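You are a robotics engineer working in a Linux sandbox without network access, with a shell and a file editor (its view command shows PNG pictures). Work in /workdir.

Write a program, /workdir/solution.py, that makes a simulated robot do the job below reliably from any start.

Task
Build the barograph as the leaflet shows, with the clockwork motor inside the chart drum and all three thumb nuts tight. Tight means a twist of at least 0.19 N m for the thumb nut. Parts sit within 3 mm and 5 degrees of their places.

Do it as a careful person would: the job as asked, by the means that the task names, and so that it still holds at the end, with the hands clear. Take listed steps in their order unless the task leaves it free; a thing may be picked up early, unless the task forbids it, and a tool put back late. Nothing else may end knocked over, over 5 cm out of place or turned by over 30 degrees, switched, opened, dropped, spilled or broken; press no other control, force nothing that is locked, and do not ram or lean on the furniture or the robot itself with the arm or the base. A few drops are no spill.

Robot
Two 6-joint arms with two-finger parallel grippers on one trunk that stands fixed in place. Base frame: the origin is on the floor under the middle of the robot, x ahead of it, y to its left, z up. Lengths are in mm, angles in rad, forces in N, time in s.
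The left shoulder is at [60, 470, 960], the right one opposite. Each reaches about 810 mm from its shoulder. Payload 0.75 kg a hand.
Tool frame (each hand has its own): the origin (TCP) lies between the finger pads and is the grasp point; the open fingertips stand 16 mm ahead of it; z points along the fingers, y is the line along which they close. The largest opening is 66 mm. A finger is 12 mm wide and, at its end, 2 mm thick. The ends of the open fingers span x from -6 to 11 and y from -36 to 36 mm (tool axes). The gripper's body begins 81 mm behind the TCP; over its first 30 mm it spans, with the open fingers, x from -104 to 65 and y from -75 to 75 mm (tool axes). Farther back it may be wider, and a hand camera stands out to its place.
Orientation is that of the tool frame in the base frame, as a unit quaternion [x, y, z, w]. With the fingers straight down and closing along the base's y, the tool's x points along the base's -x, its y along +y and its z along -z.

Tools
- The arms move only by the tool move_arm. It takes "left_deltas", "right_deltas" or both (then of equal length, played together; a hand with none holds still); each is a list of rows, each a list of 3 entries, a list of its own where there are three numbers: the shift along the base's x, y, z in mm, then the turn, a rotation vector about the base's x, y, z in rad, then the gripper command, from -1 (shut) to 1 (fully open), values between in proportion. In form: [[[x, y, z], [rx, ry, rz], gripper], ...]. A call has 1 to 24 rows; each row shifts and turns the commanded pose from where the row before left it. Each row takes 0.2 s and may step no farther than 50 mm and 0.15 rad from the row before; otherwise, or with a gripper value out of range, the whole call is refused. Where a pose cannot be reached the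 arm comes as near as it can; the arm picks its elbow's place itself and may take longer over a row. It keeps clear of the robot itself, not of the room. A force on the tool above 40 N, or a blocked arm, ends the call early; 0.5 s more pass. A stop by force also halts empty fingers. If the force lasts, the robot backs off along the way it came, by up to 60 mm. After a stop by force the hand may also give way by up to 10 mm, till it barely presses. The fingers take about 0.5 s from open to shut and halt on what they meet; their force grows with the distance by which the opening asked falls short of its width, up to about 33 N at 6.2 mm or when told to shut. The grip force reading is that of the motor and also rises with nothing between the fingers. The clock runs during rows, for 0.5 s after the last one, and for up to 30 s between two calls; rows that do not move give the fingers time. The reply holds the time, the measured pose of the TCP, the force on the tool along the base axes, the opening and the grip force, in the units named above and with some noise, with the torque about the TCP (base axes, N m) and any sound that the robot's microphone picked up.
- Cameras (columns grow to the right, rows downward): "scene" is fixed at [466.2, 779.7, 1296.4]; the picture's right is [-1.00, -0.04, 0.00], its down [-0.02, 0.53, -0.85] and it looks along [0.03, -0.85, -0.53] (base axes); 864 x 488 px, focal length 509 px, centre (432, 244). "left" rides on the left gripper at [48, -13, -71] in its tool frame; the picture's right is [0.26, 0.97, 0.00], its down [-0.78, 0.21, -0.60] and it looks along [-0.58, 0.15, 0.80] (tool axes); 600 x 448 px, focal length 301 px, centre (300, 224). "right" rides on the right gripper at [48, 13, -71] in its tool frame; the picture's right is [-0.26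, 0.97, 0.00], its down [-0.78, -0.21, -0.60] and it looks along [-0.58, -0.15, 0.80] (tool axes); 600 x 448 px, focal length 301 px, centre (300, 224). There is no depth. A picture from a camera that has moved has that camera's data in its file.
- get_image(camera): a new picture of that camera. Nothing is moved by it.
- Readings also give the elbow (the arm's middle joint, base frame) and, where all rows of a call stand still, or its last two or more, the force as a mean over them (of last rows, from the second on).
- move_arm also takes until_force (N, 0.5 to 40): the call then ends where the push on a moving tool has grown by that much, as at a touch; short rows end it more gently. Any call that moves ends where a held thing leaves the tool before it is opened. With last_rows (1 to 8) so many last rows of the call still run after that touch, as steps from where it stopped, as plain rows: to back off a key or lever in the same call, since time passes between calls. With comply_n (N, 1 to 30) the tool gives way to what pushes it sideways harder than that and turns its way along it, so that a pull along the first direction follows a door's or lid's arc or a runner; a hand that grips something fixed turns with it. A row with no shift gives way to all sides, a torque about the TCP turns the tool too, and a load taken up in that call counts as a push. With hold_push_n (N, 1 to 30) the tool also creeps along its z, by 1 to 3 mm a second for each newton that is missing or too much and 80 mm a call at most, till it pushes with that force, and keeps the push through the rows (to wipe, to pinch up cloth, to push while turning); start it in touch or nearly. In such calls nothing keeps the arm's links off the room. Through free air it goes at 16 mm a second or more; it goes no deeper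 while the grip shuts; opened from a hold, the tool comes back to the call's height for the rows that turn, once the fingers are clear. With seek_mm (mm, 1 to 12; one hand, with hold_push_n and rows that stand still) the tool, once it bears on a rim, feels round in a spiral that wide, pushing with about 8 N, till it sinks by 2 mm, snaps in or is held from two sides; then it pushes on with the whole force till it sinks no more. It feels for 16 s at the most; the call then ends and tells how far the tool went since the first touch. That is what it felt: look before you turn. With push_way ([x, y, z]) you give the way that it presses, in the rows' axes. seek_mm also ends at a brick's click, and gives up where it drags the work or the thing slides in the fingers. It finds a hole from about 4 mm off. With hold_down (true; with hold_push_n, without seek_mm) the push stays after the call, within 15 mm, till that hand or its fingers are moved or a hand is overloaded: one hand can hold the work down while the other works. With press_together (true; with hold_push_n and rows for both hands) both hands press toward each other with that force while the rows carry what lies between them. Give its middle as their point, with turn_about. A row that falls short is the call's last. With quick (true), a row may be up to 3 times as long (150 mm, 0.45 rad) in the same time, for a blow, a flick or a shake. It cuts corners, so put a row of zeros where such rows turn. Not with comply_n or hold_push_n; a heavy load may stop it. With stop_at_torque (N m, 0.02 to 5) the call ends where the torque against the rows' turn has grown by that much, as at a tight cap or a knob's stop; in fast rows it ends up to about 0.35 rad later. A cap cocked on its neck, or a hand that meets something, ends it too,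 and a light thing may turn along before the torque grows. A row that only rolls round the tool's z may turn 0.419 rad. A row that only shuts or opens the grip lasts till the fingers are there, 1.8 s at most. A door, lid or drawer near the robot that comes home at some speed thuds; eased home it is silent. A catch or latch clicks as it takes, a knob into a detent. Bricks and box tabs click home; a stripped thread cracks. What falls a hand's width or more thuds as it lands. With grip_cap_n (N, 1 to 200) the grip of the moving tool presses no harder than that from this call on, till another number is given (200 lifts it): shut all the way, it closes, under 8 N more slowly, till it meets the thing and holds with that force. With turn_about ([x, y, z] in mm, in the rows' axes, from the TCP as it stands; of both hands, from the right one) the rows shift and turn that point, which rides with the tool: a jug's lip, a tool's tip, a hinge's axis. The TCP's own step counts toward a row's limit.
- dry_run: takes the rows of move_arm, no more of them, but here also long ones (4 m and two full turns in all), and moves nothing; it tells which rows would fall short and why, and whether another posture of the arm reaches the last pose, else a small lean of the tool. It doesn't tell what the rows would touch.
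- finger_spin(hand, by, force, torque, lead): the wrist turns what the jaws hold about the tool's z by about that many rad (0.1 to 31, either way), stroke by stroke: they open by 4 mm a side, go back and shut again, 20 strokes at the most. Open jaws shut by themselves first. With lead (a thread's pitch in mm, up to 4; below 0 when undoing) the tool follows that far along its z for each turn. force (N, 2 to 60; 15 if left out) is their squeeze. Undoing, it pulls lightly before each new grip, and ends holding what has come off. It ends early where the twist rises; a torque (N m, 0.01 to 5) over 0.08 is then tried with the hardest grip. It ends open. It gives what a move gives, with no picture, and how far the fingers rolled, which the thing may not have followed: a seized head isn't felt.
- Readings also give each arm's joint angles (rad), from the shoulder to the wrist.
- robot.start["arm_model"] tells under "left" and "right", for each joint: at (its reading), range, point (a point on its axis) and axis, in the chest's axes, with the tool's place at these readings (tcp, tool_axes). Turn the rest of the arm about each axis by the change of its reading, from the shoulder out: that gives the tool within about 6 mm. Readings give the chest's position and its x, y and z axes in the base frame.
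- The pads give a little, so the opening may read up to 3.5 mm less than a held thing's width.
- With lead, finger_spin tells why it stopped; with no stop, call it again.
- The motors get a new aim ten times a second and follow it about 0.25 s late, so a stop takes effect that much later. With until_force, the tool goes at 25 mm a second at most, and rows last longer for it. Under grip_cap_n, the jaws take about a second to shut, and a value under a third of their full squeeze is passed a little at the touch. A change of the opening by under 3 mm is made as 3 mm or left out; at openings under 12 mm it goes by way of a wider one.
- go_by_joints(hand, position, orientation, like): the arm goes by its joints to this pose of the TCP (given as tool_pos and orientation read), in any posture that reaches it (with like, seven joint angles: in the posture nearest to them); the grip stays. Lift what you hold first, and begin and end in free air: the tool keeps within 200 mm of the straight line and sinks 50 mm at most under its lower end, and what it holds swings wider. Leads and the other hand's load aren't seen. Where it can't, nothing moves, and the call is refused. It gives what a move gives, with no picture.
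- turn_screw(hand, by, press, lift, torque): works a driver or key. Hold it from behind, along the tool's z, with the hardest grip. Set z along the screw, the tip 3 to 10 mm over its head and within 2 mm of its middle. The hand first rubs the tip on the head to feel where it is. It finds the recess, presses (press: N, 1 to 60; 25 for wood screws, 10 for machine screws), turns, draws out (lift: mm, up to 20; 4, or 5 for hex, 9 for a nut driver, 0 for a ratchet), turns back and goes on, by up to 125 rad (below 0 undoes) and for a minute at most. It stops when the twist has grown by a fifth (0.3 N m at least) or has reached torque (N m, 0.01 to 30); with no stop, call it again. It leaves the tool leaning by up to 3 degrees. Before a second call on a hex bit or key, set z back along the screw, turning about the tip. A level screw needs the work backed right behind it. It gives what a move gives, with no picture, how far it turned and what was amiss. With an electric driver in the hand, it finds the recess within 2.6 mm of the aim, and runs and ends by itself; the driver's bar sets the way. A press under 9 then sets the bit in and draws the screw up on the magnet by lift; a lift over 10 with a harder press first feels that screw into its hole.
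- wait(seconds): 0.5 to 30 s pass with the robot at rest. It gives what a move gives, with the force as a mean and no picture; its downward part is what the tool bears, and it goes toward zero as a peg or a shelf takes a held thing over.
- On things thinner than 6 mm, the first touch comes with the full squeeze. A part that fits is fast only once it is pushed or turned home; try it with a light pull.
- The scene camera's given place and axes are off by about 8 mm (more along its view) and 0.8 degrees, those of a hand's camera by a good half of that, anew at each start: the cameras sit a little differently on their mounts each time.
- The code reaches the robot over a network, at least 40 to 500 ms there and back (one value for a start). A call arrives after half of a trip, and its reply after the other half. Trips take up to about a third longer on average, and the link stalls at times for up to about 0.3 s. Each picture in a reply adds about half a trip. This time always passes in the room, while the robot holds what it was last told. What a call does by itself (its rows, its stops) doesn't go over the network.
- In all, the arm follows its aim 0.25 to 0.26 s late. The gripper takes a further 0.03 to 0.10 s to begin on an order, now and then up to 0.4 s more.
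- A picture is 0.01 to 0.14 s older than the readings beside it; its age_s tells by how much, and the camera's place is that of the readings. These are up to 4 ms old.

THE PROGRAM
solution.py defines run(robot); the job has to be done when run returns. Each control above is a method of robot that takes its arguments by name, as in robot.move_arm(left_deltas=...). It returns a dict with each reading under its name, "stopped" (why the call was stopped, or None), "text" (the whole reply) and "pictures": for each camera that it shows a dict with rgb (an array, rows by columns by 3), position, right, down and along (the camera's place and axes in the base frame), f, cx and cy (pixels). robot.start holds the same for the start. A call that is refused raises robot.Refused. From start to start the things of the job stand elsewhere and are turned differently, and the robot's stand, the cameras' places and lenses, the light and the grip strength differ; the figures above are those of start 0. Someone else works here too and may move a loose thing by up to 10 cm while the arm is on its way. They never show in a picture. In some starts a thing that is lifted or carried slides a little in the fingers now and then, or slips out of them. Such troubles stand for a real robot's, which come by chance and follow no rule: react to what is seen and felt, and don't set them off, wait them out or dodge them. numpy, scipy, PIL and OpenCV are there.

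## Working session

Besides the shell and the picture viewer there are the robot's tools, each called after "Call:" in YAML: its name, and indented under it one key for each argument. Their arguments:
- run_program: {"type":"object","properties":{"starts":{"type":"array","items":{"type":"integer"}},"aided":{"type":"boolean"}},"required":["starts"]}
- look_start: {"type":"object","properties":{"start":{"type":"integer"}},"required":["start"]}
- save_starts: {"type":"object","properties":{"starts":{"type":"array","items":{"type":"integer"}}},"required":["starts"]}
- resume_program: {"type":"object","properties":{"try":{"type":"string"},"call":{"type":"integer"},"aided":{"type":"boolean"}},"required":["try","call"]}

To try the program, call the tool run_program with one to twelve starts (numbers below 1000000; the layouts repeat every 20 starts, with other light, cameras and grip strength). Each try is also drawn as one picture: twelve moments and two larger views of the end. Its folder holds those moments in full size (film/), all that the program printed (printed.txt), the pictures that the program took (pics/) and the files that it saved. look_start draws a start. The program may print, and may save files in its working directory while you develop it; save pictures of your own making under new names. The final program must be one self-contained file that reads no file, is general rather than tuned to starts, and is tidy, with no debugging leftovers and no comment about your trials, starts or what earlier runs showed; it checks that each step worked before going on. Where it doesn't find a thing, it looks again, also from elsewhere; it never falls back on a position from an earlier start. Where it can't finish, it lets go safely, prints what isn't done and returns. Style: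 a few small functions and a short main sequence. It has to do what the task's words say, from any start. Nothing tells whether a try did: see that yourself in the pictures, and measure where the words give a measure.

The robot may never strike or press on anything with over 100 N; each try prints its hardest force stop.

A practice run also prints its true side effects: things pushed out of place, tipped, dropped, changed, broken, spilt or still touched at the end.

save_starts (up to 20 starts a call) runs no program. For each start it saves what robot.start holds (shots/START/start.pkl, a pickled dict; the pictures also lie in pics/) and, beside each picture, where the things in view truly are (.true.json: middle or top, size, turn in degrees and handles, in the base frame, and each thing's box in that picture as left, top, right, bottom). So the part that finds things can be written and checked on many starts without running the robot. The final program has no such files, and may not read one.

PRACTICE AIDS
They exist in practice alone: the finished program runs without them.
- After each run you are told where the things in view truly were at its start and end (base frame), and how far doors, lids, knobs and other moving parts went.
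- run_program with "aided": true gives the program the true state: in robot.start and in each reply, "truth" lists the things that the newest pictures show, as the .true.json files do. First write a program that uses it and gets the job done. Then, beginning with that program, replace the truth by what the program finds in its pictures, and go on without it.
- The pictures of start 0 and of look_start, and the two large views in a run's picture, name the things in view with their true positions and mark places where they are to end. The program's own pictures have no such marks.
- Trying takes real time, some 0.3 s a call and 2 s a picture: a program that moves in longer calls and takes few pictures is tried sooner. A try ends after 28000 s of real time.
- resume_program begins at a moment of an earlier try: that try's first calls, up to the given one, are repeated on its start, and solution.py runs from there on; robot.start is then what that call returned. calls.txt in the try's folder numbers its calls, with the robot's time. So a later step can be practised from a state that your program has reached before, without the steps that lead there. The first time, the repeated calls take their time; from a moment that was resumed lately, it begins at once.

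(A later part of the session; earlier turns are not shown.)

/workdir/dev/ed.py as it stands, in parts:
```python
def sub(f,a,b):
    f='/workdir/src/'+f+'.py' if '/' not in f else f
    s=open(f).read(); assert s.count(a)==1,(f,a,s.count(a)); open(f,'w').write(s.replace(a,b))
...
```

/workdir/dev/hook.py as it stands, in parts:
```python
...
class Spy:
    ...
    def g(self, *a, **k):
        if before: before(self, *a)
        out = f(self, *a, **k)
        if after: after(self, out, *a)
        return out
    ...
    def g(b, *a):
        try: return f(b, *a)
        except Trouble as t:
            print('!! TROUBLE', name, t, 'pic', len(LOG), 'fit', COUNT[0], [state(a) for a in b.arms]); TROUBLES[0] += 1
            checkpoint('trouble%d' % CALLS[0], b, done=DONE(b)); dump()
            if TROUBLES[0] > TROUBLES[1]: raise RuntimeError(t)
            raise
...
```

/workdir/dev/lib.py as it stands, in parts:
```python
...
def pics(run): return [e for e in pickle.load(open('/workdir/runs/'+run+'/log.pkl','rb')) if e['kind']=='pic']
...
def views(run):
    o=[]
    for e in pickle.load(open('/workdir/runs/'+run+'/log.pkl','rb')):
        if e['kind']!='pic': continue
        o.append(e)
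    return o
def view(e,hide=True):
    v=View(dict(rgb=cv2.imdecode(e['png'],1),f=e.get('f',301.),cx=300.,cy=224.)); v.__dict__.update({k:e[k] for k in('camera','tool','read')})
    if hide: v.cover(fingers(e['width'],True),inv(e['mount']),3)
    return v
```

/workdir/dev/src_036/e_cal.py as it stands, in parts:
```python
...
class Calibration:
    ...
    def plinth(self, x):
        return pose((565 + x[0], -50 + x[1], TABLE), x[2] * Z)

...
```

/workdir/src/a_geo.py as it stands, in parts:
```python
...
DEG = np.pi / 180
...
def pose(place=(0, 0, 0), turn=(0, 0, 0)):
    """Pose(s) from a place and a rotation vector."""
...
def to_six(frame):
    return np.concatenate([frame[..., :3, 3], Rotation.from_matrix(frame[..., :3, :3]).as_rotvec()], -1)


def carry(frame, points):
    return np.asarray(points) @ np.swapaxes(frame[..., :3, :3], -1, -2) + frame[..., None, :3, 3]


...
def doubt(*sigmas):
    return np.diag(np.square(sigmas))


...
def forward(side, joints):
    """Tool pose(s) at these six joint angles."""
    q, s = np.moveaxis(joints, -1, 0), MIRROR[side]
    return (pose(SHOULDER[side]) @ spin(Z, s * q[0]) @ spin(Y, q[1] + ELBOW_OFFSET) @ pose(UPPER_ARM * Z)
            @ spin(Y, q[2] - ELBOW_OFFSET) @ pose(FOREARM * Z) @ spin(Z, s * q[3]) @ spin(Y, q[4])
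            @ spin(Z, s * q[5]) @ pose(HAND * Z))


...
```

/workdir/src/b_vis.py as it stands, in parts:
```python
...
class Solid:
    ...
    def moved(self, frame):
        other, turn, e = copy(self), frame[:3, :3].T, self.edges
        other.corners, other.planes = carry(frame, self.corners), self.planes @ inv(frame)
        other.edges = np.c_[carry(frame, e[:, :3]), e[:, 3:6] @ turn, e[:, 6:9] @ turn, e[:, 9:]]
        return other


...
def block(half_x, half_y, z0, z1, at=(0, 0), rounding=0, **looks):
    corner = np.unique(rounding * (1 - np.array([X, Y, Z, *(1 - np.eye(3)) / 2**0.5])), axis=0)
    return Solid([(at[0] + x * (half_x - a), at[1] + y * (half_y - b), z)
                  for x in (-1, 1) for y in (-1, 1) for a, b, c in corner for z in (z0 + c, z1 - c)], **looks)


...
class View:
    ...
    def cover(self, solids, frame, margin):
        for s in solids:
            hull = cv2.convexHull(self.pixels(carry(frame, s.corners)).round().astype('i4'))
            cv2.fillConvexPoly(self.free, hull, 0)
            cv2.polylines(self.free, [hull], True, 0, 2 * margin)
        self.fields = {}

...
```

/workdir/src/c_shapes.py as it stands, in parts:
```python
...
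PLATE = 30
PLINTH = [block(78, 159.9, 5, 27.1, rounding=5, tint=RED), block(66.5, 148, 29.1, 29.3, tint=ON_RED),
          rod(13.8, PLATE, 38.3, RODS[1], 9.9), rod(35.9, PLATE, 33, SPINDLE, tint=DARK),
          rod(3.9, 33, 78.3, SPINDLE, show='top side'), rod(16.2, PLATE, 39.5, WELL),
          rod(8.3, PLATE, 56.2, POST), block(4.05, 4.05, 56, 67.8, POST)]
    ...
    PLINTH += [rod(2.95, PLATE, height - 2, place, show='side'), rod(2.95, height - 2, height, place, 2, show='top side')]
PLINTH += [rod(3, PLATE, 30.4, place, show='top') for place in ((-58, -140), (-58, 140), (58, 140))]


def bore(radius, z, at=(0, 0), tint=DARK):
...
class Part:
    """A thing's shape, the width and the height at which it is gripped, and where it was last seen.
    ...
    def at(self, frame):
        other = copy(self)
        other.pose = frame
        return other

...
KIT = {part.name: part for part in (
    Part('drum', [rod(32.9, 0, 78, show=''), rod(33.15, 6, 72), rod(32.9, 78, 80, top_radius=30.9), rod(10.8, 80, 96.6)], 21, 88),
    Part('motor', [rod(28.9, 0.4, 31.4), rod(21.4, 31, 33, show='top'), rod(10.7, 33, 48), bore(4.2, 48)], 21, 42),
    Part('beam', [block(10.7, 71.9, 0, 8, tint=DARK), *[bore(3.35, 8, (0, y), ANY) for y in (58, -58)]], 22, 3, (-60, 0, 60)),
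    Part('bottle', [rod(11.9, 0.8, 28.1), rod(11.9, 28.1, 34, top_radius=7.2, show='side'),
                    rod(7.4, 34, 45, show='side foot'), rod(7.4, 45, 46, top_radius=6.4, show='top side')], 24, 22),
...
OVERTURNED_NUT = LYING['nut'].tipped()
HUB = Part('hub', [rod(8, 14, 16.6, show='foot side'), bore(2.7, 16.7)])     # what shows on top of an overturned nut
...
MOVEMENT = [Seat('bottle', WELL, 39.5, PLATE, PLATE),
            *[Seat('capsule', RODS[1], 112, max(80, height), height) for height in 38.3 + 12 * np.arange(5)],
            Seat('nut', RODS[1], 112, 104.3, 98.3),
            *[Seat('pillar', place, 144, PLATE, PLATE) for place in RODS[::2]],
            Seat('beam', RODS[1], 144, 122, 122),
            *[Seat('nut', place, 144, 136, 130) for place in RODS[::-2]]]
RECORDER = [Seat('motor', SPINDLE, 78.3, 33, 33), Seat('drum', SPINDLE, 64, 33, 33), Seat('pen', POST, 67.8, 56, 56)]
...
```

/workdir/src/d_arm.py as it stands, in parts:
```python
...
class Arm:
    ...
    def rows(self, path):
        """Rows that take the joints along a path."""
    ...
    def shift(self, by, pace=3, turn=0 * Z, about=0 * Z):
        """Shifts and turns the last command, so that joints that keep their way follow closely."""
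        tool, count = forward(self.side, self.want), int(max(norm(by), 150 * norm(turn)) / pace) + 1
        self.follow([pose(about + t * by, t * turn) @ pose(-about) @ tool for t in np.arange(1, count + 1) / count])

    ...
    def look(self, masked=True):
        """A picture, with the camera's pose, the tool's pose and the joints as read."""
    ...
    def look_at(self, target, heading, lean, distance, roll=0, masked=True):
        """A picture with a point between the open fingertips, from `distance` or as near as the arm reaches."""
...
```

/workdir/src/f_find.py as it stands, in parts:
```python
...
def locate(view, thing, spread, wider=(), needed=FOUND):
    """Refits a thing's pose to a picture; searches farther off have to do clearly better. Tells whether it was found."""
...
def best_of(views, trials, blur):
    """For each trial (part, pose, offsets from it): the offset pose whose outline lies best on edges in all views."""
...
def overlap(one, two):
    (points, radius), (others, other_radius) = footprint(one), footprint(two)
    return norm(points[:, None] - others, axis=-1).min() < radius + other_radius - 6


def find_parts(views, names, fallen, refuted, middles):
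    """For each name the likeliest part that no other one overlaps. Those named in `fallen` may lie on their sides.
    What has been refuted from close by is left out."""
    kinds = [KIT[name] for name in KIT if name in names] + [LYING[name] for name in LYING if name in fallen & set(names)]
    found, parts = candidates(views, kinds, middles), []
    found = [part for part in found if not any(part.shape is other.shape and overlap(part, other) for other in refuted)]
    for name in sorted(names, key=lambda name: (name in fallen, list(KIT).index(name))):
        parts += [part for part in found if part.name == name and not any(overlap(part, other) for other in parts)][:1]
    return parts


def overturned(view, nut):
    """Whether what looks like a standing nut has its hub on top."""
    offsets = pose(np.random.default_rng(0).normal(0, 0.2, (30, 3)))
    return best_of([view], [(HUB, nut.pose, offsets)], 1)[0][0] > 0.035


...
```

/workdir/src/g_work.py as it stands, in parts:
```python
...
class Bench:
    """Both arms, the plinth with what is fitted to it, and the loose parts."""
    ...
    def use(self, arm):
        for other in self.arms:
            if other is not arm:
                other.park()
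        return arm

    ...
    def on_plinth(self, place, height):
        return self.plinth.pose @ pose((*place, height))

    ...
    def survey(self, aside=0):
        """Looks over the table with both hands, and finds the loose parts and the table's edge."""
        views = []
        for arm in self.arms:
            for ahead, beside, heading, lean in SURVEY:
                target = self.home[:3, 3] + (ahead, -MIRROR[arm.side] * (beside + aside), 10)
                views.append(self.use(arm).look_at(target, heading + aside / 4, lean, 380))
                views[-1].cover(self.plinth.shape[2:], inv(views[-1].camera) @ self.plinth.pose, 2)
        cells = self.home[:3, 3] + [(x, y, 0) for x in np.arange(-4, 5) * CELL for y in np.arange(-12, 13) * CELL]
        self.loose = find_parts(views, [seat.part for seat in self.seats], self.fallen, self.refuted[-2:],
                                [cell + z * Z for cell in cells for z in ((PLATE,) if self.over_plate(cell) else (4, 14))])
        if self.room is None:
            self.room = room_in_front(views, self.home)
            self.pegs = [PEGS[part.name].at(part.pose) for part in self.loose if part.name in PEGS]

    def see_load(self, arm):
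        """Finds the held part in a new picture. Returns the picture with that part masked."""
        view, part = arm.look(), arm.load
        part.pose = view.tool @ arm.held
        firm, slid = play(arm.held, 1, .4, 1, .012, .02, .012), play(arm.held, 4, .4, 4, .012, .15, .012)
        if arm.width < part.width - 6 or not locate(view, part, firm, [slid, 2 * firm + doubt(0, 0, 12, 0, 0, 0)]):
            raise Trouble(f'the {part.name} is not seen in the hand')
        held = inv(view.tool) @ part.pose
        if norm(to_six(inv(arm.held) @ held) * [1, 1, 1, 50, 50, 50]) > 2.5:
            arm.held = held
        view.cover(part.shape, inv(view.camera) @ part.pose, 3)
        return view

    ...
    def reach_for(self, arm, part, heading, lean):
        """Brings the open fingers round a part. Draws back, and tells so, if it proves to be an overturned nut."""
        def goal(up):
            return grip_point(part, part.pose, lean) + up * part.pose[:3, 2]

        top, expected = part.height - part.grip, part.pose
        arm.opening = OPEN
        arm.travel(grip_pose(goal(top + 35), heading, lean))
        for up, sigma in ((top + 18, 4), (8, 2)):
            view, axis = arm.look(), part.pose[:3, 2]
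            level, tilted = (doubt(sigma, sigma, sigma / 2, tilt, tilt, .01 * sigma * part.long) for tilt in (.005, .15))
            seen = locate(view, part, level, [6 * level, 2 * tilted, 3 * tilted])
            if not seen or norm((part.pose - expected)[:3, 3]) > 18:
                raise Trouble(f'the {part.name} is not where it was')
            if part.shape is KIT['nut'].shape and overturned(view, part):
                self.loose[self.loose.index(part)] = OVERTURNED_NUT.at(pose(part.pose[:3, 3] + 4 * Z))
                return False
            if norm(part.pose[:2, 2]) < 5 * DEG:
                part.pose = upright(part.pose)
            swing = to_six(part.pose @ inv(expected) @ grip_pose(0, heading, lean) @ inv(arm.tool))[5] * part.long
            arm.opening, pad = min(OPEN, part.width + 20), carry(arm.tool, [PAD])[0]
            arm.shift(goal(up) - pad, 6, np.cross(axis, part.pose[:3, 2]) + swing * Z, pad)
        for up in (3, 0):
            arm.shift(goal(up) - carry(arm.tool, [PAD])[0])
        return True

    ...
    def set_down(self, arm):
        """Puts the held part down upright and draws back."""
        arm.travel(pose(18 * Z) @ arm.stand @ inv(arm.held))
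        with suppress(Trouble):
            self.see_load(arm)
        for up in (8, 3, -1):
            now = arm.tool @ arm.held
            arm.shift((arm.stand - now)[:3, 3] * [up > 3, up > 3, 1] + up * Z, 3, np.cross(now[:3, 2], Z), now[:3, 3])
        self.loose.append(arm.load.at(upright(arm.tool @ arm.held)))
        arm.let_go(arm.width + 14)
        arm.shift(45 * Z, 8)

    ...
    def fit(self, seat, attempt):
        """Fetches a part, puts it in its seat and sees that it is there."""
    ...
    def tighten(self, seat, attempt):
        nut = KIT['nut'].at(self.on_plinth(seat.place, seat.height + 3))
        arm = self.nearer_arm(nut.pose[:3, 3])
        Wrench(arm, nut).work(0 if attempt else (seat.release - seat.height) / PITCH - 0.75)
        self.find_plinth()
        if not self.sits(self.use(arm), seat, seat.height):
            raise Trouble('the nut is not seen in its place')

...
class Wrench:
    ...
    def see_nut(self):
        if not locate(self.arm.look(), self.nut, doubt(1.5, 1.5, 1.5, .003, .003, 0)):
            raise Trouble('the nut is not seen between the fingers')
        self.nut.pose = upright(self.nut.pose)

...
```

View /tmp/m.png

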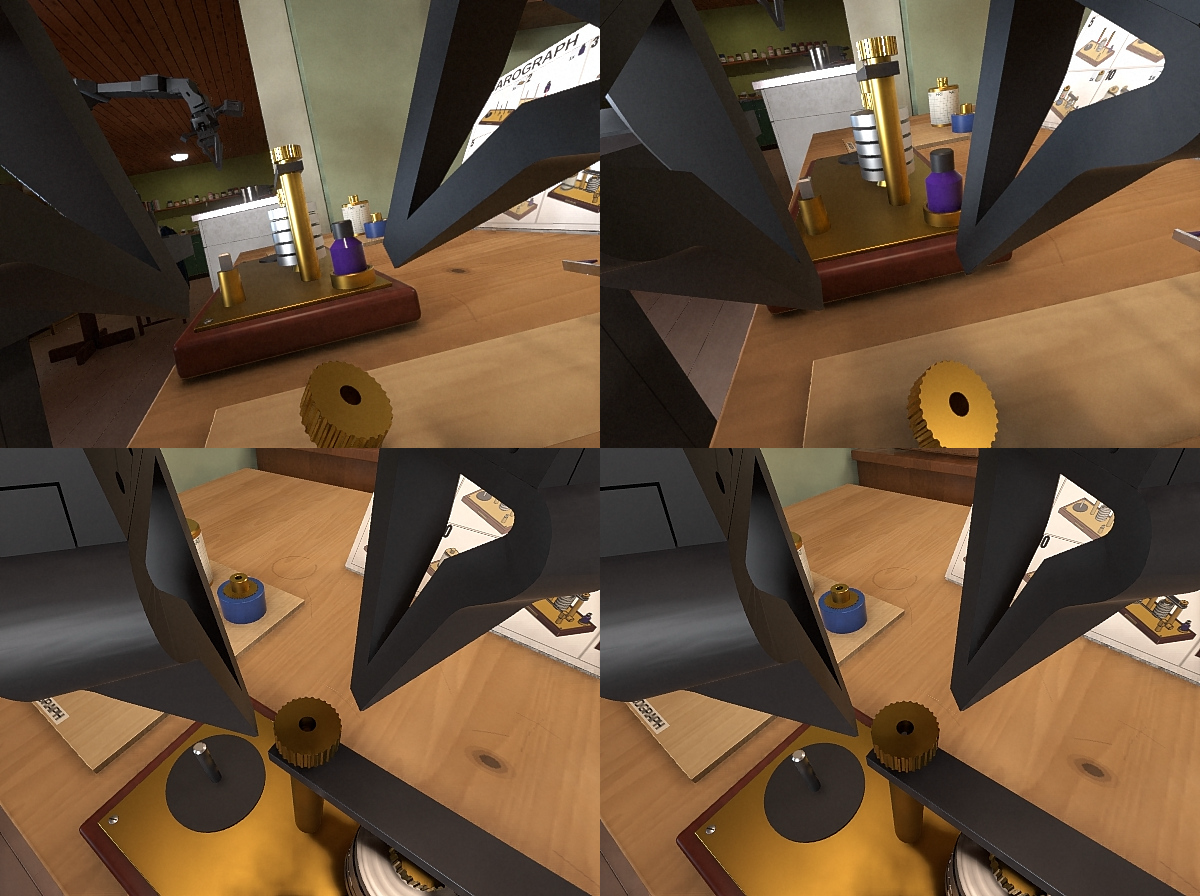

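```bash
cd /workdir; cat > dev/t.py <<'E'
exec(open('dev/lib.py').read())
J=pickle.load(open('runs/038_start20/joints.pkl','rb'))
for j in J:
    if j['call']>360: print(j['call'],j['side'],j['who'][:4],j['rows'],forward(j['side'],j['joints'])[:3,3],forward(j['side'],j['want'])[:3,3],j['F'],j['M'])
P=pics('038_start36')
for i,k in ((192,191),):
    e=P[i]; v=view(e); T=P[k]['plinth']@pose((20,33,133))
    for sg in (1.5,3.7,6):
        for seed in range(3):
            f,_,s=v.fit(KIT['nut'].shape,inv(v.camera)@T,doubt(sg,sg,sg,.005,.005,0),True,seed); print(sg,seed,round(s,2),to_six(inv(T)@v.camera@f)[:3])
E
python3 dev/t.py
```

```text
362 left ['follow', 'shift', 'lower', 'fit'] 2 [487.12 -66.74 824.4 ] [487.45 -66.86 821.79] [7.1, -7.9, 11.9] [1.47, 0.9, -0.66]
363 left ['follow', 'feel', 'g', 'lower'] 23 [485.08 -64.61 824.06] [486.15 -61.95 818.22] [3.6, -7.0, -3.5] [0.02, 0.22, -0.12]
366 left ['follow', 'shift', 'lower', 'fit'] 2 [485.1  -64.8  823.37] [485.08 -64.61 821.56] [-0.6, 0.8, 6.4] [0.24, 0.02, -0.01]
367 left ['follow', 'feel', 'g', 'lower'] 23 [486.54 -66.48 824.17] [486.33 -69.37 818.08] [-8.2, 12.7, 16.1] [1.54, 0.23, -0.21]
369 left ['follow', 'go', 'travel', 'set_down'] 6 [485.91 -65.78 901.59] [486.54 -66.48 906.71] [-1.9, 1.2, -5.3] [-0.15, -0.13, 0.1]
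370 left ['follow', 'go', 'travel', 'set_down'] 8 [428.55 -20.05 903.46] [427.58 -20.77 906.71] [9.9, -9.6, -3.1] [0.18, 0.11, -0.13]
371 left ['follow', 'go', 'travel', 'set_down'] 12 [429.43 -21.71 788.95] [427.58 -20.77 782.83] [-6.2, 7.9, 9.9] [0.17, 0.12, -0.14]
373 left ['follow', 'shift', 'set_down', 'g'] 7 [432.84 -25.57 788.16] [425.68 -19.75 766.75] [-5.9, 7.7, 18.2] [0.18, -0.14, -0.08]
374 left ['follow', 'shift', 'set_down', 'g'] 8 [436.54 -30.76 788.14] [425.09 -19.21 746.71] [-12.2, 13.1, 27.1] [0.15, -0.61, 0.33]
376 left ['follow', 'shift', 'set_down', 'g'] 10 [440.11 -36.39 788.57] [440.11 -36.39 788.55] [1.1, 0.0, 0.0] [0.04, -0.04, -0.03]
377 left ['follow', 'go', 'travel', 'set_down'] 7 [439.5  -34.8  902.32] [440.11 -36.39 906.71] [-1.3, 1.6, -6.8] [-0.11, -0.14, 0.14]
378 left ['follow', 'go', 'travel', 'set_down'] 2 [427.78 -19.53 903.  ] [427.58 -20.77 906.71] [6.6, -7.7, -3.8] [-0.12, -0.13, 0.12]
379 left ['follow', 'go', 'travel', 'set_down'] 12 [429.75 -21.76 788.67] [427.58 -20.77 782.83] [-7.0, 8.2, 9.8] [-0.03, 0.05, -0.18]
381 left ['follow', 'shift', 'set_down', 'g'] 7 [432.38 -25.06 788.16] [425.39 -19.72 767.02] [-5.9, 9.4, 16.9] [0.1, -0.12, -0.1]
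382 left ['follow', 'shift', 'set_down', 'g'] 8 [436.8  -31.37 788.24] [424.75 -19.14 746.99] [-10.9, 14.3, 25.5] [0.1, -0.64, 0.37]
384 left ['follow', 'shift', 'set_down', 'g'] 10 [439.58 -35.87 788.09] [439.7  -36.07 788.21] [-2.5, 0.7, 1.8] [-0.01, -0.05, -0.01]
385 left ['follow', 'go', 'travel', 'set_down'] 7 [439.33 -34.52 902.29] [439.58 -35.87 906.71] [-1.6, 1.9, -5.1] [-0.06, -0.09, 0.11]
386 left ['follow', 'go', 'travel', 'set_down'] 2 [426.19 -20.14 903.61] [427.58 -20.77 906.71] [8.2, -8.8, -3.8] [-0.1, -0.02, 0.08]
387 left ['follow', 'go', 'travel', 'set_down'] 12 [428.26 -22.22 788.68] [427.58 -20.77 782.83] [-7.4, 8.9, 10.0] [-0.05, 0.06, -0.17]
389 left ['follow', 'shift', 'set_down', 'g'] 7 [432.31 -26.62 788.09] [426.84 -19.27 767.  ] [-10.5, 9.5, 17.0] [0.08, -0.42, 0.22]
390 left ['follow', 'shift', 'set_down', 'g'] 8 [437.55 -31.89 788.12] [426.2  -18.79 747.01] [-12.5, 13.5, 27.5] [0.1, -0.57, 0.33]
392 left ['follow', 'shift', 'set_down', 'g'] 10 [440.69 -36.81 788.05] [440.79 -36.8  788.14] [0.8, 0.2, -0.6] [0.03, 0.0, 0.01]
1.5 0 0.18 [0.77 0.38 1.08]
1.5 1 0.2 [0.91 0.62 0.93]
1.5 2 0.18 [0.77 0.35 1.16]
3.7 0 0.68 [1.02 0.58 4.34]
3.7 1 0.2 [0.86 0.57 1.16]
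3.7 2 0.23 [ 0.35 -0.04  2.26]
6 0 0.68 [0.99 0.56 4.41]
6 1 0.68 [0.99 0.56 4.41]
6 2 0.68 [0.99 0.56 4.4 ]
```

View /workdir/runs/038_start20/film/11_960s.png

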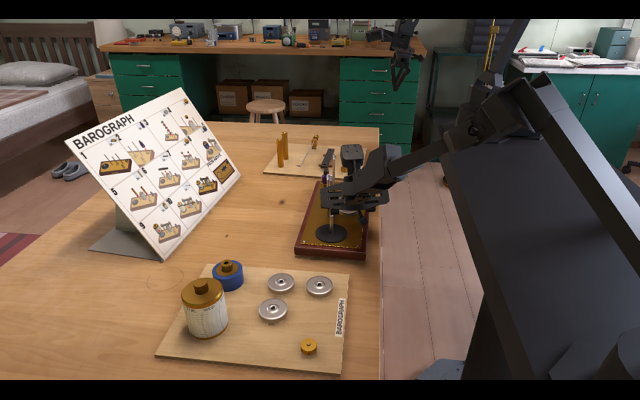

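```bash
cd /workdir; cp -r src dev/src_038; cat dev/ed.py; cat dev/t12.py; cat > dev/t.py <<'E'
exec(open('dev/ed.py').read())
sub('g_work',"2 * firm + doubt(0, 0, 12, 0, 0, 0)","2 * firm + doubt(0, 0, part.height / 8, 0, 0, 0)")
sub('g_work',"""                views.append(self.use(arm).look_at(target, heading + aside / 4, lean, 380))
                views[-1].cover(self.plinth.shape[2:], inv(views[-1].camera) @ self.plinth.pose, 2)
""","""                view, plinth = self.use(arm).look_at(target, heading + aside / 4, lean, 380), copy(self.plinth)
                locate(view, plinth, doubt(4, 4, 2, .005, .005, .01))
                view.cover(plinth.shape[2:] + RIM, inv(view.camera) @ plinth.pose, 2)
                views.append(view)
""")
sub('c_shapes',"""(58, 140))]
""","""(58, 140))]
RIM = [block(7, 160, 0, PLATE, (x, 0)) for x in (-71, 71)] + [block(78, 7, 0, PLATE, (0, y)) for y in (-153, 153)]
""")
sub('f_find',"""    found = [part for part in found if not any(part.shape is other.shape and overlap(part, other) for other in refuted)]
""","""    for other in refuted:
        found = [part for part in found if part.shape is not other.shape or norm((part.pose - other.pose)[:2, 3]) > 12]
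""")
sub('g_work',"""            if part.shape is KIT['nut'].shape and overturned(view, part):
                self.loose[self.loose.index(part)] = OVERTURNED_NUT.at(pose(part.pose[:3, 3] + 4 * Z))
                return False
            if norm(part.pose[:2, 2]) < 5 * DEG:
""","""            if part.shape is KIT['nut'].shape and norm(part.pose[:2, 2]) < 15 * DEG and overturned(view, part):
                self.loose[self.loose.index(part)] = OVERTURNED_NUT.at(pose(part.pose[:3, 3] + 4 * Z))
                return False
            if norm(part.pose[:2, 2]) < 5 * DEG:
""")
sub('g_work',"""            arm.shift((arm.stand - now)[:3, 3] * [up > 3, up > 3, 1] + up * Z, 3, np.cross(now[:3, 2], Z), now[:3, 3])
""","""            way = (arm.stand - now)[:3, 3] * [up > 3, up > 3, 1] + up * Z
            arm.shift(way.clip(-10, 10), 3, np.cross(now[:3, 2], Z), now[:3, 3])
""")
sub('g_work',"""        if not locate(self.arm.look(), self.nut, doubt(1.5, 1.5, 1.5, .003, .003, 0)):
""","""        near = doubt(1.5, 1.5, 1.5, .003, .003, 0)
        if not locate(self.arm.look(), self.nut, near, [6 * near, 16 * near]):
""")
sub('g_work',"self.on_plinth(seat.place, seat.height + 3))","self.on_plinth(seat.place, seat.release - 3 * bool(attempt)))")
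E
python3 dev/t.py; grep -B12 -A3 "hub 0.059" runs/038_start29/out.txt | cut -c1-150; grep -h "hub" runs/03[678]*/out.txt | sort -k2 -n | tail -12 | tr '\n' ' '
```

```text
def sub(f,a,b):
    f='/workdir/src/'+f+'.py' if '/' not in f else f
    s=open(f).read(); assert s.count(a)==1,(f,a,s.count(a)); open(f,'w').write(s.replace(a,b))
def between(f,a,b,new):
    f='/workdir/src/'+f+'.py' if '/' not in f else f
    s=open(f).read(); assert s.count(a)==1,(f,a,s.count(a)); i=s.index(a); j=s.index(b,i) if b else len(s); open(f,'w').write(s[:i]+new+s[j:])
import sys; sys.path.insert(0,'dev')
from lib import *
import lib, resource
run,a,b,cpn=sys.argv[1],int(sys.argv[2]),int(sys.argv[3]),sys.argv[4]; fallen=set(sys.argv[5:])
L=pics(run); cp=pickle.load(open('runs/%s/cp_%s.pkl'%(run,cpn),'rb')); H=cp['home']; P=cp['P']
seats=MOVEMENT+RECORDER; shape=PLINTH+[x.moved(pose((*s.place,s.height))) for s in seats[:cp['done']] for x in KIT[s.part].shape]
V=[view(e) for e in L[a:b]]
for v in V: v.cover(shape[2:],inv(v.camera)@P,2)
cells = H[:3, 3] + [(x, y, 0) for x in np.arange(-4, 5) * CELL for y in np.arange(-13, 14) * CELL]
on_plate = (abs(carry(inv(P), cells)[:, :2]) < (70, 150)).all(1)
bo=lib.best_of; LAST=[]
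def bo2(*a):
    o=bo(*a); LAST[:]=o; return o
lib.best_of=bo2
def kn(p): return p.name+('' if not p.righted else '_lying' if not p.righted.righted else '_flipped')
t=time.process_time()
K=find_parts(V,[s.part for s in seats[cp['done']:]],fallen,[cell + z * Z for cell, up in zip(cells, on_plate) for z in ((PLATE,) if up else (4, 14))])
print('cpu',time.process_time()-t,'MB',resource.getrusage(0).ru_maxrss/1e3)
for p in K: print(kn(p),p.pose[:3,3],round(yaw(p.pose)/DEG,1))
for k in sorted({kn(p) for m,p,f in LAST}):
    out=[]
    for m,p,f in LAST:
        if kn(p)==k and all(norm(f[:2,3]-g[:2,3])>15 for _,g in out): out.append((m,f))
    print(k,' '.join('%.3f@%d,%d,%d'%(m,*f[:3,3]) for m,f in out[:6]))
print({(x['name'],tuple(x['centre']),x['tilt']) for e in L[a:b] for x in e['truth'] if x['tilt']})
== nut (20, -25) right cost 0.1 [22.5  0. ] [45.  0.] True call 441
   fit 468 pic 113 reach_for n=4 share 0.21 moved [-0.56 -0.26 -0.55 -0.   -0.01  0.  ] sd [0.31 0.18 0.96 0.28 0.28 0.  ]
   fit 469 pic 113 reach_for n=4 share 0.19 moved [-1.21 -0.6  -0.29 -0.01 -0.    0.  ] sd [0.35 0.21 1.09 0.28 0.28 0.  ]
   fit 470 pic 113 reach_for n=4 share 0.26 moved [ 0.22  0.31 -5.25  0.02 -0.05  0.  ] sd [0.36 0.2  0.98 0.67 0.67 0.  ]
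   fit 471 pic 113 reach_for n=4 share 0.70 moved [-3.75  2.5   0.68 21.1  24.96 -0.  ] sd [0.33 0.18 0.73 0.92 0.75 0.  ]
   fit 472 pic 113 reach_for n=4 share 0.70 moved [-3.77  2.51  0.73 21.16 25.   -0.  ] sd [0.33 0.18 0.74 0.92 0.75 0.  ]
  hub -0.009
   fit 473 pic 114 reach_for n=4 share 0.62 moved [ 0.06  0.25  0.07  0.01 -0.01 -0.  ] sd [0.21 0.1  0.45 0.28 0.27 0.  ]
   fit 474 pic 114 reach_for n=4 share 0.62 moved [ 0.06  0.25  0.07  0.01 -0.01 -0.  ] sd [0.21 0.1  0.45 0.28 0.27 0.  ]
   fit 475 pic 114 reach_for n=4 share 0.63 moved [ 0.06  0.26  0.09  0.04 -0.03 -0.  ] sd [0.26 0.16 0.5  0.61 0.55 0.  ]
   fit 476 pic 114 reach_for n=4 share 0.62 moved [ 0.08  0.31  0.07  0.28 -0.08 -0.  ] sd [0.32 0.28 0.5  1.25 0.9  0.  ]
   fit 477 pic 114 reach_for n=4 share 0.62 moved [ 0.09  0.32  0.07  0.29 -0.1  -0.  ] sd [0.33 0.28 0.51 1.25 0.9  0.  ]
  hub 0.059
== nut (20, -25) right cost 0.5 [45.  0.] [45.  0.] True call 446
   fit 478 pic 115 reach_for n=4 share 0.56 moved [-0.35 -1.4   0.65 -0.01 -0.01  0.  ] sd [0.2  0.15 0.62 0.28 0.28 0.  ]
   fit 479 pic 115 reach_for n=4 share 0.56 moved [-0.35 -1.4   0.65 -0.01 -0.01  0.  ] sd [0.2  0.15 0.62 0.28 0.28 0.  ]
  hub 0.009   hub 0.010   hub 0.012   hub 0.014   hub 0.021   hub 0.022   hub 0.023   hub 0.024   hub 0.030   hub 0.059   hub 0.072   hub 0.078 
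```

```bash
cd /workdir; cat > dev/t.py <<'E'
exec(open('dev/ed.py').read())
sub('g_work',"if part.shape is KIT['nut'].shape and norm(part.pose[:2, 2]) < 15 * DEG and overturned(view, part):","if 'nut' in self.fallen and part.shape is KIT['nut'].shape and overturned(view, part):")
sub('f_find',"    return best_of([view], [(HUB, nut.pose, offsets)], 1)[0][0] > 0.035","    return norm(nut.pose[:2, 2]) < 15 * DEG and best_of([view], [(HUB, nut.pose, offsets)], 1)[0][0] > 0.04")
E
python3 dev/t.py
cat > dev/t12.py <<'E'
import sys; sys.path.insert(0,'dev')
from lib import *
import lib
bo=lib.best_of; LAST=[]
def bo2(*a):
    o=bo(*a); LAST[:]=o; return o
lib.best_of=bo2
NAMES = dict(drum='drum', motor='motor', capsule='capsule', beam='beam', pillar='pillar', pen='pen arm', bottle='bottle', nut='nut')
def kn(p): return p.name+('' if not p.righted else '_lying' if not p.righted.righted else '_flipped')
for arg in sys.argv[1:]:
    run,call=arg.split(':'); call=int(call)
    L=[e for e in pics(run) if e['call']<=call][-14:]; cp=pickle.load(open('runs/%s/cp_survey%d.pkl'%(run,call),'rb')); it=iter(L)
    class A:
        def __init__(s,side): s.side=side
        def park(s): pass
        def look_at(s,*a): return view(next(it))
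    b=Bench.__new__(Bench); b.arms=[A('left'),A('right')]; b.home,b.room=cp['home'],cp['room']; seats=MOVEMENT+RECORDER; b.seats=seats[cp['done']:]
    b.plinth=Part('plinth',PLINTH+[x.moved(pose((*s.place,s.height))) for s in seats[:cp['done']] for x in KIT[s.part].shape]).at(cp['P']); b.fallen=cp.get('fallen',set()); b.refuted=[]
    t=time.process_time(); b.survey(); print('##',arg,'cpu %.0f'%(time.process_time()-t),b.fallen)
    def true(p,f):
        c=carry(f,[(0,85*(p.name=='pen'),0)])[0]
        return any(NAMES[p.name] in x['name'] and norm(c[:2]-x['centre'][:2])<22 and (x['tilt']>45 and x['tilt']<135)==bool(p.righted) for e in L for x in e['truth'])
    print('  wrong',[(kn(p),p.pose[:3,3].round()) for p in b.loose if not true(p,p.pose)], len(b.loose), len(b.seats))
    for k in sorted({kn(p) for m,p,f in LAST}):
        out=[]
        for m,p,f in LAST:
            if kn(p)==k and all(norm(f[:2,3]-g[:2,3])>22 for _,g,_ in out): out.append((m*(.7 if p.righted else 1),f,p))
        good=[m for m,f,p in out if true(p,f)]; bad=[(m,f) for m,f,p in out if not true(p,f) and not any(overlap(p.at(f),o) for o in b.loose if true(o,o.pose))]
        print('  ',k,np.array(good).round(2),' '.join('%.3f@%d,%d,%d'%(m,*f[:3,3]) for m,f in bad[:2]),end=';')
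    print()
E
(python3 dev/t12.py 038_start23:221 038_start37:230 038_start37:290 038_start34:1261 > /tmp/a.txt 2>&1 &  python3 dev/t12.py 038_start34:1390 038_start34:1440 038_start29:441 038_start37:94 > /tmp/b.txt 2>&1; wait); cat /tmp/a.txt /tmp/b.txt
```

```text
## 038_start23:221 cpu 119 {'capsule'}
  wrong [] 14 14
   beam [0.28] 0.175@496,134,752 0.171@393,-403,740;   capsule [0.22 0.19 0.19 0.18 0.18] 0.081@802,112,753 0.059@798,17,758;   drum [0.21] 0.053@634,-339,762 0.047@393,168,740;   motor [0.28] 0.064@517,90,745 0.059@806,108,754;   nut [0.27 0.27 0.26] 0.080@453,-425,743 0.046@802,75,745;   pen [0.18] 0.112@815,-242,751 0.105@413,136,753;   pillar [0.31 0.29] 0.099@405,-292,760 0.091@821,-273,745;
## 038_start37:230 cpu 96 {'capsule'}
  wrong [] 14 14
   beam [0.34] 0.200@504,-172,746 0.199@463,-174,745;   capsule [0.16 0.16 0.16 0.15 0.13] 0.076@802,198,749 0.067@464,-157,732;   drum [0.17] 0.068@400,-278,743 0.058@808,-126,750;   motor [0.21] 0.061@807,-152,751 0.053@809,-61,747;   nut [0.29 0.28 0.25] 0.115@451,-368,742 0.077@804,148,755;   pen [0.21] 0.104@812,-157,740 0.089@409,249,740;   pillar [0.33 0.32] 0.110@401,-235,744 0.110@682,-283,743;
## 038_start37:290 cpu 111 {'capsule'}
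  wrong [] 14 14
   beam [0.32] 0.172@488,195,745 0.165@490,-171,743;   capsule [0.17 0.16 0.16 0.15 0.13] 0.075@808,195,742 0.068@809,82,744;   drum [0.19] 0.044@403,-300,741 0.042@812,192,744;   motor [0.24] 0.068@518,154,744 0.062@452,177,746;   nut [0.28 0.28 0.26] 0.127@450,-369,740 0.054@795,127,744;   pen [0.2] 0.113@803,-166,746 0.089@776,-107,738;   pillar [0.32 0.31] 0.071@684,-271,742 0.066@405,-301,746;
## 038_start34:1261 cpu 139 {'motor', 'capsule'}
  wrong [] 3 3
   drum [0.21 0.02] 0.047@691,-33,743 0.046@551,-76,768;   motor [0.24] 0.083@755,-184,740 0.074@757,-95,742;   motor_lying [] 0.056@561,-64,770 0.048@728,-172,759;   pen [0.18] 0.118@727,-206,748 0.093@736,111,738;
## 038_start34:1390 cpu 84 {'pen', 'capsule', 'motor'}
  wrong [] 1 1
   pen [0.19] 0.118@723,-210,751 0.099@746,-207,741;
## 038_start34:1440 cpu 78 {'pen', 'capsule', 'motor'}
  wrong [] 1 1
   pen [0.17] 0.095@705,-221,736 0.091@723,-205,750;
## 038_start29:441 cpu 119 {'nut'}
  wrong [] 9 9
   beam [0.32] 0.159@451,-245,750 0.144@336,-366,737;   drum [0.18] 0.060@756,-184,749 0.057@351,-295,739;   motor [0.21] 0.075@413,76,766 0.060@437,-70,774;   nut [0.29 0.29 0.17] 0.101@392,-433,742 0.084@757,157,743;   nut_lying [] 0.059@757,163,742 0.050@674,236,741;   pen [0.18] 0.119@755,-210,740 0.083@727,-221,754;   pillar [0.32 0.32] 0.100@761,161,740 0.082@572,-370,758;
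## 038_start37:94 cpu 113 set()
  wrong [] 15 15
   beam [0.35] 0.194@499,-171,744 0.189@594,-166,745;   bottle [0.27] 0.073@811,-102,739 0.053@542,164,768;   capsule [0.16 0.15 0.14 0.14 0.12] 0.073@800,198,745 0.073@792,-11,759;   drum [0.16] 0.065@397,-277,747 0.057@808,-127,749;   motor [0.2] 0.068@818,-60,745 0.056@808,-151,750;   nut [0.29 0.28 0.24] 0.076@798,211,741 0.075@805,149,754;   pen [0.2] 0.102@813,-157,740 0.092@766,-1,740;   pillar [0.33 0.32] 0.130@683,-283,733 0.105@402,-234,743;
```

```bash
cd /workdir; cat > dev/stats.py <<'E'
import re,glob,sys,numpy as np
for f in sorted(sum((glob.glob('runs/%s*/out.txt'%a) for a in sys.argv[1:]),[])):
    print('##',f[5:-8]); cur=None; rows=[]
    for l in open(f):
        if l.startswith('=='):
            m=re.match(r'== (\w+) .*?(left|right)',l); cur=dict(n=m[1][:4]+m[2][0].upper(),m=0,feel=0,st=[],sits=[]); rows.append(cur)
        elif cur is None: continue
        elif l.startswith('  m '): cur['m']+=1
        elif l.startswith('  feel'): cur['feel']+=1
        elif l.startswith('  stroke'): cur['st'].append(float(l.split()[1]))
        elif l.startswith(' sits'): cur['sits'].append(l.split()[1][0])
        elif 'TROUBLE' in l: cur['sits'].append('!')
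    print(' '.join('%s:%d/%d%s'%(r['n'],r['m'],r['feel'],''.join(r['sits']).replace('T','')) for r in rows))
    for r in rows:
        if r['st']: print('   ',r['n'],len(r['st']),'max free %.2f'%max(r['st'][:-6] or [0]),r['st'][-6:])
E
python3 dev/stats.py 038_start2[69] 038_start3[046]; ls runs/038_start26 | grep -v fit | head -40; grep -i -E "tight|twist|torque" runs/038_start26/*.txt | grep -v "^runs/038_start26/out" | head
```

```text
## 038_start26
bottR:7/1 capsL:8/1 capsL:8/1 capsL:9/2 capsL:7/1 capsL:8/1 nutR:0/0! nutR:6/1 pillR:16/4 pillR:9/1 beamR:8/2 nutR:0/0 nutL:0/0 nutR:7/1 nut_R:0/0 nut_R:0/0 nutR:6/1 motoL:9/1 drumL:8/1 penR:7/1
    nutR 26 max free 0.01 [0.02, 0.02, 0.03, 0.26, 0.3, 0.29]
    nutR 26 max free 0.04 [0.0, 0.03, 0.03, 0.11, 0.31, 0.3]
    nutR 25 max free 0.02 [0.0, 0.01, 0.02, 0.01, 0.33, 0.33]
## 038_start29
bottR:6/1 capsL:9/2 capsL:7/1 capsL:8/1 capsL:9/2 capsL:8/1 nutR:0/0! nutR:0/0 nutR:7/1 pillR:16/3 pillR:8/1 beamR:7/2 nutL:0/0 nutR:6/1 nut_R:0/0! nutR:6/1 motoL:8/1 drumL:8/1 penR:7/1
    nutR 26 max free 0.06 [0.0, 0.05, 0.07, 0.24, 0.31, 0.34]
    nutR 25 max free 0.06 [0.02, 0.03, 0.03, 0.04, 0.29, 0.27]
    nutR 26 max free 0.04 [0.0, 0.02, 0.08, 0.17, 0.3, 0.3]
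## 038_start30
bottR:6/1 capsL:8/1 capsL:15/3 capsL:8/1 capsL:9/1 capsL:9/1 nutR:0/0! nutR:0/0 nutR:6/1 pillR:8/2 pillR:8/1 beamR:8/2 nutL:0/0 nutR:6/1 nut_R:0/0 nut_R:0/0 nutR:7/1 motoL:8/1 drumL:8/1 penR:7/1
    nutR 26 max free 0.03 [0.02, 0.03, 0.05, 0.14, 0.33, 0.28]
    nutR 25 max free 0.02 [0.0, 0.0, 0.03, 0.06, 0.3, 0.29]
    nutR 26 max free 0.03 [0.0, 0.04, 0.01, 0.17, 0.28, 0.3]
## 038_start34
bottR:8/1 capsL:0/0! capsL:8/1 capsL:8/1 capsL:8/1 capsL:8/1 capsL:8/1 nutR:6/1 pillR:16/4 pillR:8/1 beamR:8/2 nutR:6/1 nutL:6/1 motoL:0/0! motoL:8/1 drumL:8/1!!! penR:7/1
    nutR 26 max free 0.03 [0.02, 0.02, 0.03, 0.11, 0.29, 0.3]
    nutR 25 max free 0.01 [0.0, 0.02, 0.05, 0.04, 0.31, 0.33]
    nutL 25 max free 0.04 [0.02, 0.01, 0.03, 0.03, 0.28, 0.28]
## 038_start36
bottR:6/1 capsL:8/1 capsL:8/1 capsL:8/1 capsL:8/1 capsL:7/2 nutR:6/1 pillR:14/3 pillR:8/1 beamR:9/2 nutR:7/1 nutL:7/1! motoL:7/1 drumL:9/1 penR:7/1
    nutR 25 max free 0.03 [0.04, 0.01, 0.05, 0.01, 0.27, 0.28]
    nutR 26 max free 0.06 [0.02, 0.04, 0.03, 0.04, 0.34, 0.33]
    nutL 26 max free 0.05 [0.05, 0.05, 0.05, 0.11, 0.32, 0.33]
calls.txt
cp_01.pkl
cp_02.pkl
cp_03.pkl
cp_04.pkl
cp_05.pkl
cp_06.pkl
cp_07.pkl
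cp_08.pkl
cp_09.pkl
cp_10.pkl
cp_11.pkl
cp_12.pkl
cp_13.pkl
cp_14.pkl
cp_15.pkl
cp_moved00.pkl
cp_moved12.pkl
cp_survey438.pkl
cp_survey96.pkl
cp_trouble384.pkl
film
film.png
joints.pkl
log.pkl
out.txt
pics
printed.txt
solution.py
```

```bash
cd /workdir; for s in 26 34 36; do awk '/^== pillar \(20, 33/{f=1} f&&/^ sits/{exit} f' runs/038_start$s/out.txt | grep -E "^  m |feel|^==" | sed 's/  */ /g; s/ q \[[^]]*\]//; s/right call.*\] F/F/' | cut -c1-130; done
```

```text
== pillar (20, 33) right cost 3.1 [ 7.5 17.5] [52.5 17.5] True call 634
 m 139 [-7.03 5.34 34.99] tilt [-0.04 -0.15] held [23.87 0. 77.9 ] w 16.4 [1.6]
 m 140 [-4.21 3.93 21.98] tilt [-0.02 0.1 ] held [24.06 -0.11 78. ] w 16.4 [6.3]
 m 141 [-4.04 -0.01 8.04] tilt [0.56 0.74] held [24.73 -0.09 79.39] w 16.4 [0.5]
 m 142 [-0.33 1.57 8.54] tilt [0.59 0.09] held [24.48 -0.22 79.65] w 16.4 [0.8]
 m 143 [1.15 0.75 3.42] tilt [-0.01 -0.04] held [24.6 -0.29 79.81] w 16.4 [1.3]
 feel F [ 6.5 7.6 -1.9] M [ 0.01 -0.09 -0.01] w 16.4 f 33.1
 m 144 [ 3.23 -0.67 1.04] tilt [-0.38 0.04] held [24.55 0.21 79.34] w 16.4 [1.3]
 feel F [-1.4 -0.2 -4.7] M [ 0.15 -0.14 -0.01] w 16.4 f 33.0
 m 145 [ 0.06 0.5 -0.44] tilt [0.36 0.04] held [24.92 0.07 78.57] w 16.4 [1.3]
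 m 146 [ 1.09 0.77 28.74] tilt [0.26 0.1 ] held [24.72 -0.08 79.68] w 16.4 [1.3]
 m 147 [-4.59 2.42 24.54] tilt [0.18 0.62] held [25.24 0.11 79.83] w 16.4 [2.7]
 m 148 [-2.46 2.8 14.24] tilt [-0.74 -0.1 ] held [24.67 0.3 79.39] w 16.4 [1.1]
 m 149 [-2.37 1.72 7.09] tilt [-0.99 -0.46] held [24.47 0.18 79.74] w 16.4 [1.8]
 m 150 [ 0.8 -1.21 0.66] tilt [-1.28 0.35] held [24.73 0.21 79.64] w 16.4 [2.4]
 feel F [ 8.4 12.3 0.5] M [-0.22 0.12 -0.02] w 16.4 f 32.7
 m 151 [-0.49 -0.54 -0.46] tilt [-1.45 0.27] held [24.9 0.28 79.2 ] w 16.4 [2.4]
 feel F [ 6.4 8.8 -1.4] M [-0.07 -0.02 -0.02] w 16.4 f 33.6
 m 152 [-0.92 -0.23 -4.67] tilt [-1.73 -0.19] held [24.83 0.07 79.47] w 16.4 [2.4]
 m 153 [ -0.36 -0.12 -22.58] tilt [-1.95 -0.26] held [24.37 0.23 79.16] w 16.4 [2.4]
 m 154 [ 0.46 -0.28 -113.92] tilt [-0.44 0.28] held [25.6 1.14 78.62] w 16.4 [2.4]
== pillar (20, 33) right cost 2.9 [15. 17.5] [52.5 17.5] True call 635
 m 140 [-8.98 4.9 33.47] tilt [0.47 0.26] held [24.42 -0.24 78.73] w 16.2 [1.6]
 m 141 [-5.14 3.77 22.07] tilt [0.29 0.2 ] held [24.62 -0.32 78.52] w 16.2 [8.3]
 m 142 [-2.98 1.88 13.79] tilt [-0.47 -0.03] held [24.61 -0.14 78.39] w 16.2 [0.0]
 m 143 [0.55 0.01 8.9 ] tilt [-1.17 -0.77] held [24.12 -0.35 77.92] w 16.2 [0.7]
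 m 144 [-0.46 -0.19 0.54] tilt [-0.75 -0.94] held [24.83 -0.33 78.69] w 16.2 [2.2]
 feel F [ 2.5 4.3 -4. ] M [ 0.05 -0.13 -0.03] w 16.2 f 30.8
 m 145 [-0.25 -0.08 -1.28] tilt [-0.78 -1.17] held [24.26 -0.24 77.83] w 16.2 [2.2]
 feel F [ 2.4 2.7 -3.6] M [ 0.1 -0.12 -0.02] w 16.2 f 31.2
 m 146 [-0.51 -0.17 -3.88] tilt [-0.73 -1.36] held [24.28 -0.38 77.9 ] w 16.2 [2.2]
 m 147 [-0.41 0.07 27.31] tilt [ 0.07 -0.64] held [24.18 -0.33 78.41] w 16.2 [2.2]
 m 148 [-3.64 3.27 25.85] tilt [-0.03 0.1 ] held [24.36 -0.32 78.18] w 16.2 [2.6]
 m 149 [-2.41 2.09 14.24] tilt [-0.3 0.56] held [24.2 -0.36 78.27] w 16.2 [2.0]
 m 150 [-1.36 0.91 5.85] tilt [-0.06 1.18] held [24.07 -0.08 77.92] w 16.2 [2.3]
 m 151 [-0.02 0.07 1.24] tilt [-0.01 0.01] held [24.2 -0.18 77.99] w 16.2 [2.6]
 feel F [ 6.1 7.3 -1.7] M [-0.14 0.04 0. ] w 16.2 f 31.3
 m 152 [ 0.23 -0.34 -3.77] tilt [-0.02 -0.15] held [24.27 0.15 78.18] w 16.2 [2.6]
 feel F [ 8.5 9.9 -1.1] M [-0.17 0.09 -0.05] w 16.2 f 31.4
 m 153 [ 0.23 -0.48 -6.64] tilt [-0.22 -0.04] held [24.22 0.03 78.06] w 16.2 [2.6]
 m 154 [ -0.29 -0.32 -24.26] tilt [-0.07 -0.12] held [23.79 -0.24 78.22] w 16.2 [2.6]
 m 155 [ 0.18 -0.37 -114.51] tilt [0.79 0.9 ] held [24.49 -0.14 78.43] w 16.2 [2.6]
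== pillar (20, 33) right cost 3.2 [15. 17.5] [52.5 17.5] True call 559
 m 119 [-5.85 5.96 33.8 ] tilt [-0.7 -0.68] held [23.83 -0.76 78.6 ] w 17.5 [1.0]
 m 120 [-4.43 2.01 24.47] tilt [0.27 0.3 ] held [23.45 -0.48 78.77] w 17.5 [5.5]
 m 121 [-3.07 2.94 14.4 ] tilt [0.76 0.81] held [23.75 -0.82 79.04] w 17.5 [2.0]
 m 122 [-0.75 1.85 2.38] tilt [ 0.2 -0.12] held [23.2 -0.4 78.52] w 17.5 [3.2]
 m 123 [ 0.77 -0.09 2.69] tilt [ 0.19 -0.11] held [23.56 -0.36 78.98] w 17.5 [0.3]
 feel F [ 1.5 2. -3.2] M [-0.05 -0.05 -0.01] w 17.5 f 31.0
 m 124 [ 1.61 -1.19 -0.35] tilt [-0.34 -0.69] held [23.25 -0.45 78.82] w 17.5 [0.3]
 feel F [-3.8 -4.1 -6.1] M [ 0.11 -0.14 -0.03] w 17.5 f 31.1
 m 125 [ 0.57 -1.02 -2.02] tilt [-0.07 -0.72] held [23.48 -0.18 78.46] w 17.5 [0.3]
 m 126 [ 1.01 -1.33 28.08] tilt [ 0.2 -0.36] held [23.51 -0.4 78.58] w 17.5 [0.3]
 m 127 [-4.37 4.91 24.54] tilt [-0.14 -0.21] held [23.51 -0.01 78.76] w 17.5 [3.2]
 m 128 [-3.07 2.15 16.78] tilt [-0.4 0.62] held [23.54 -0.28 78.36] w 17.5 [1.2]
 m 129 [-0.26 -0.28 3.54] tilt [-0.8 1.14] held [23.67 -0.04 78.63] w 17.5 [2.1]
 feel F [-5.5 -7.8 -4.7] M [ 0.17 -0.26 -0.03] w 17.5 f 31.0
 m 130 [ -0.11 0.19 -10.42] tilt [-1.56 0.68] held [21.88 -0.58 79.52] w 17.5 [2.1]
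 m 131 [ 0.31 0.64 -21.71] tilt [-2.55 -0.23] held [20.51 -0.58 78.8 ] w 17.5 [2.1]
 m 132 [ 2.89 2.15 -114.69] tilt [-1.69 -0.64] held [19.22 0.43 79.93] w 17.5 [2.1]
```

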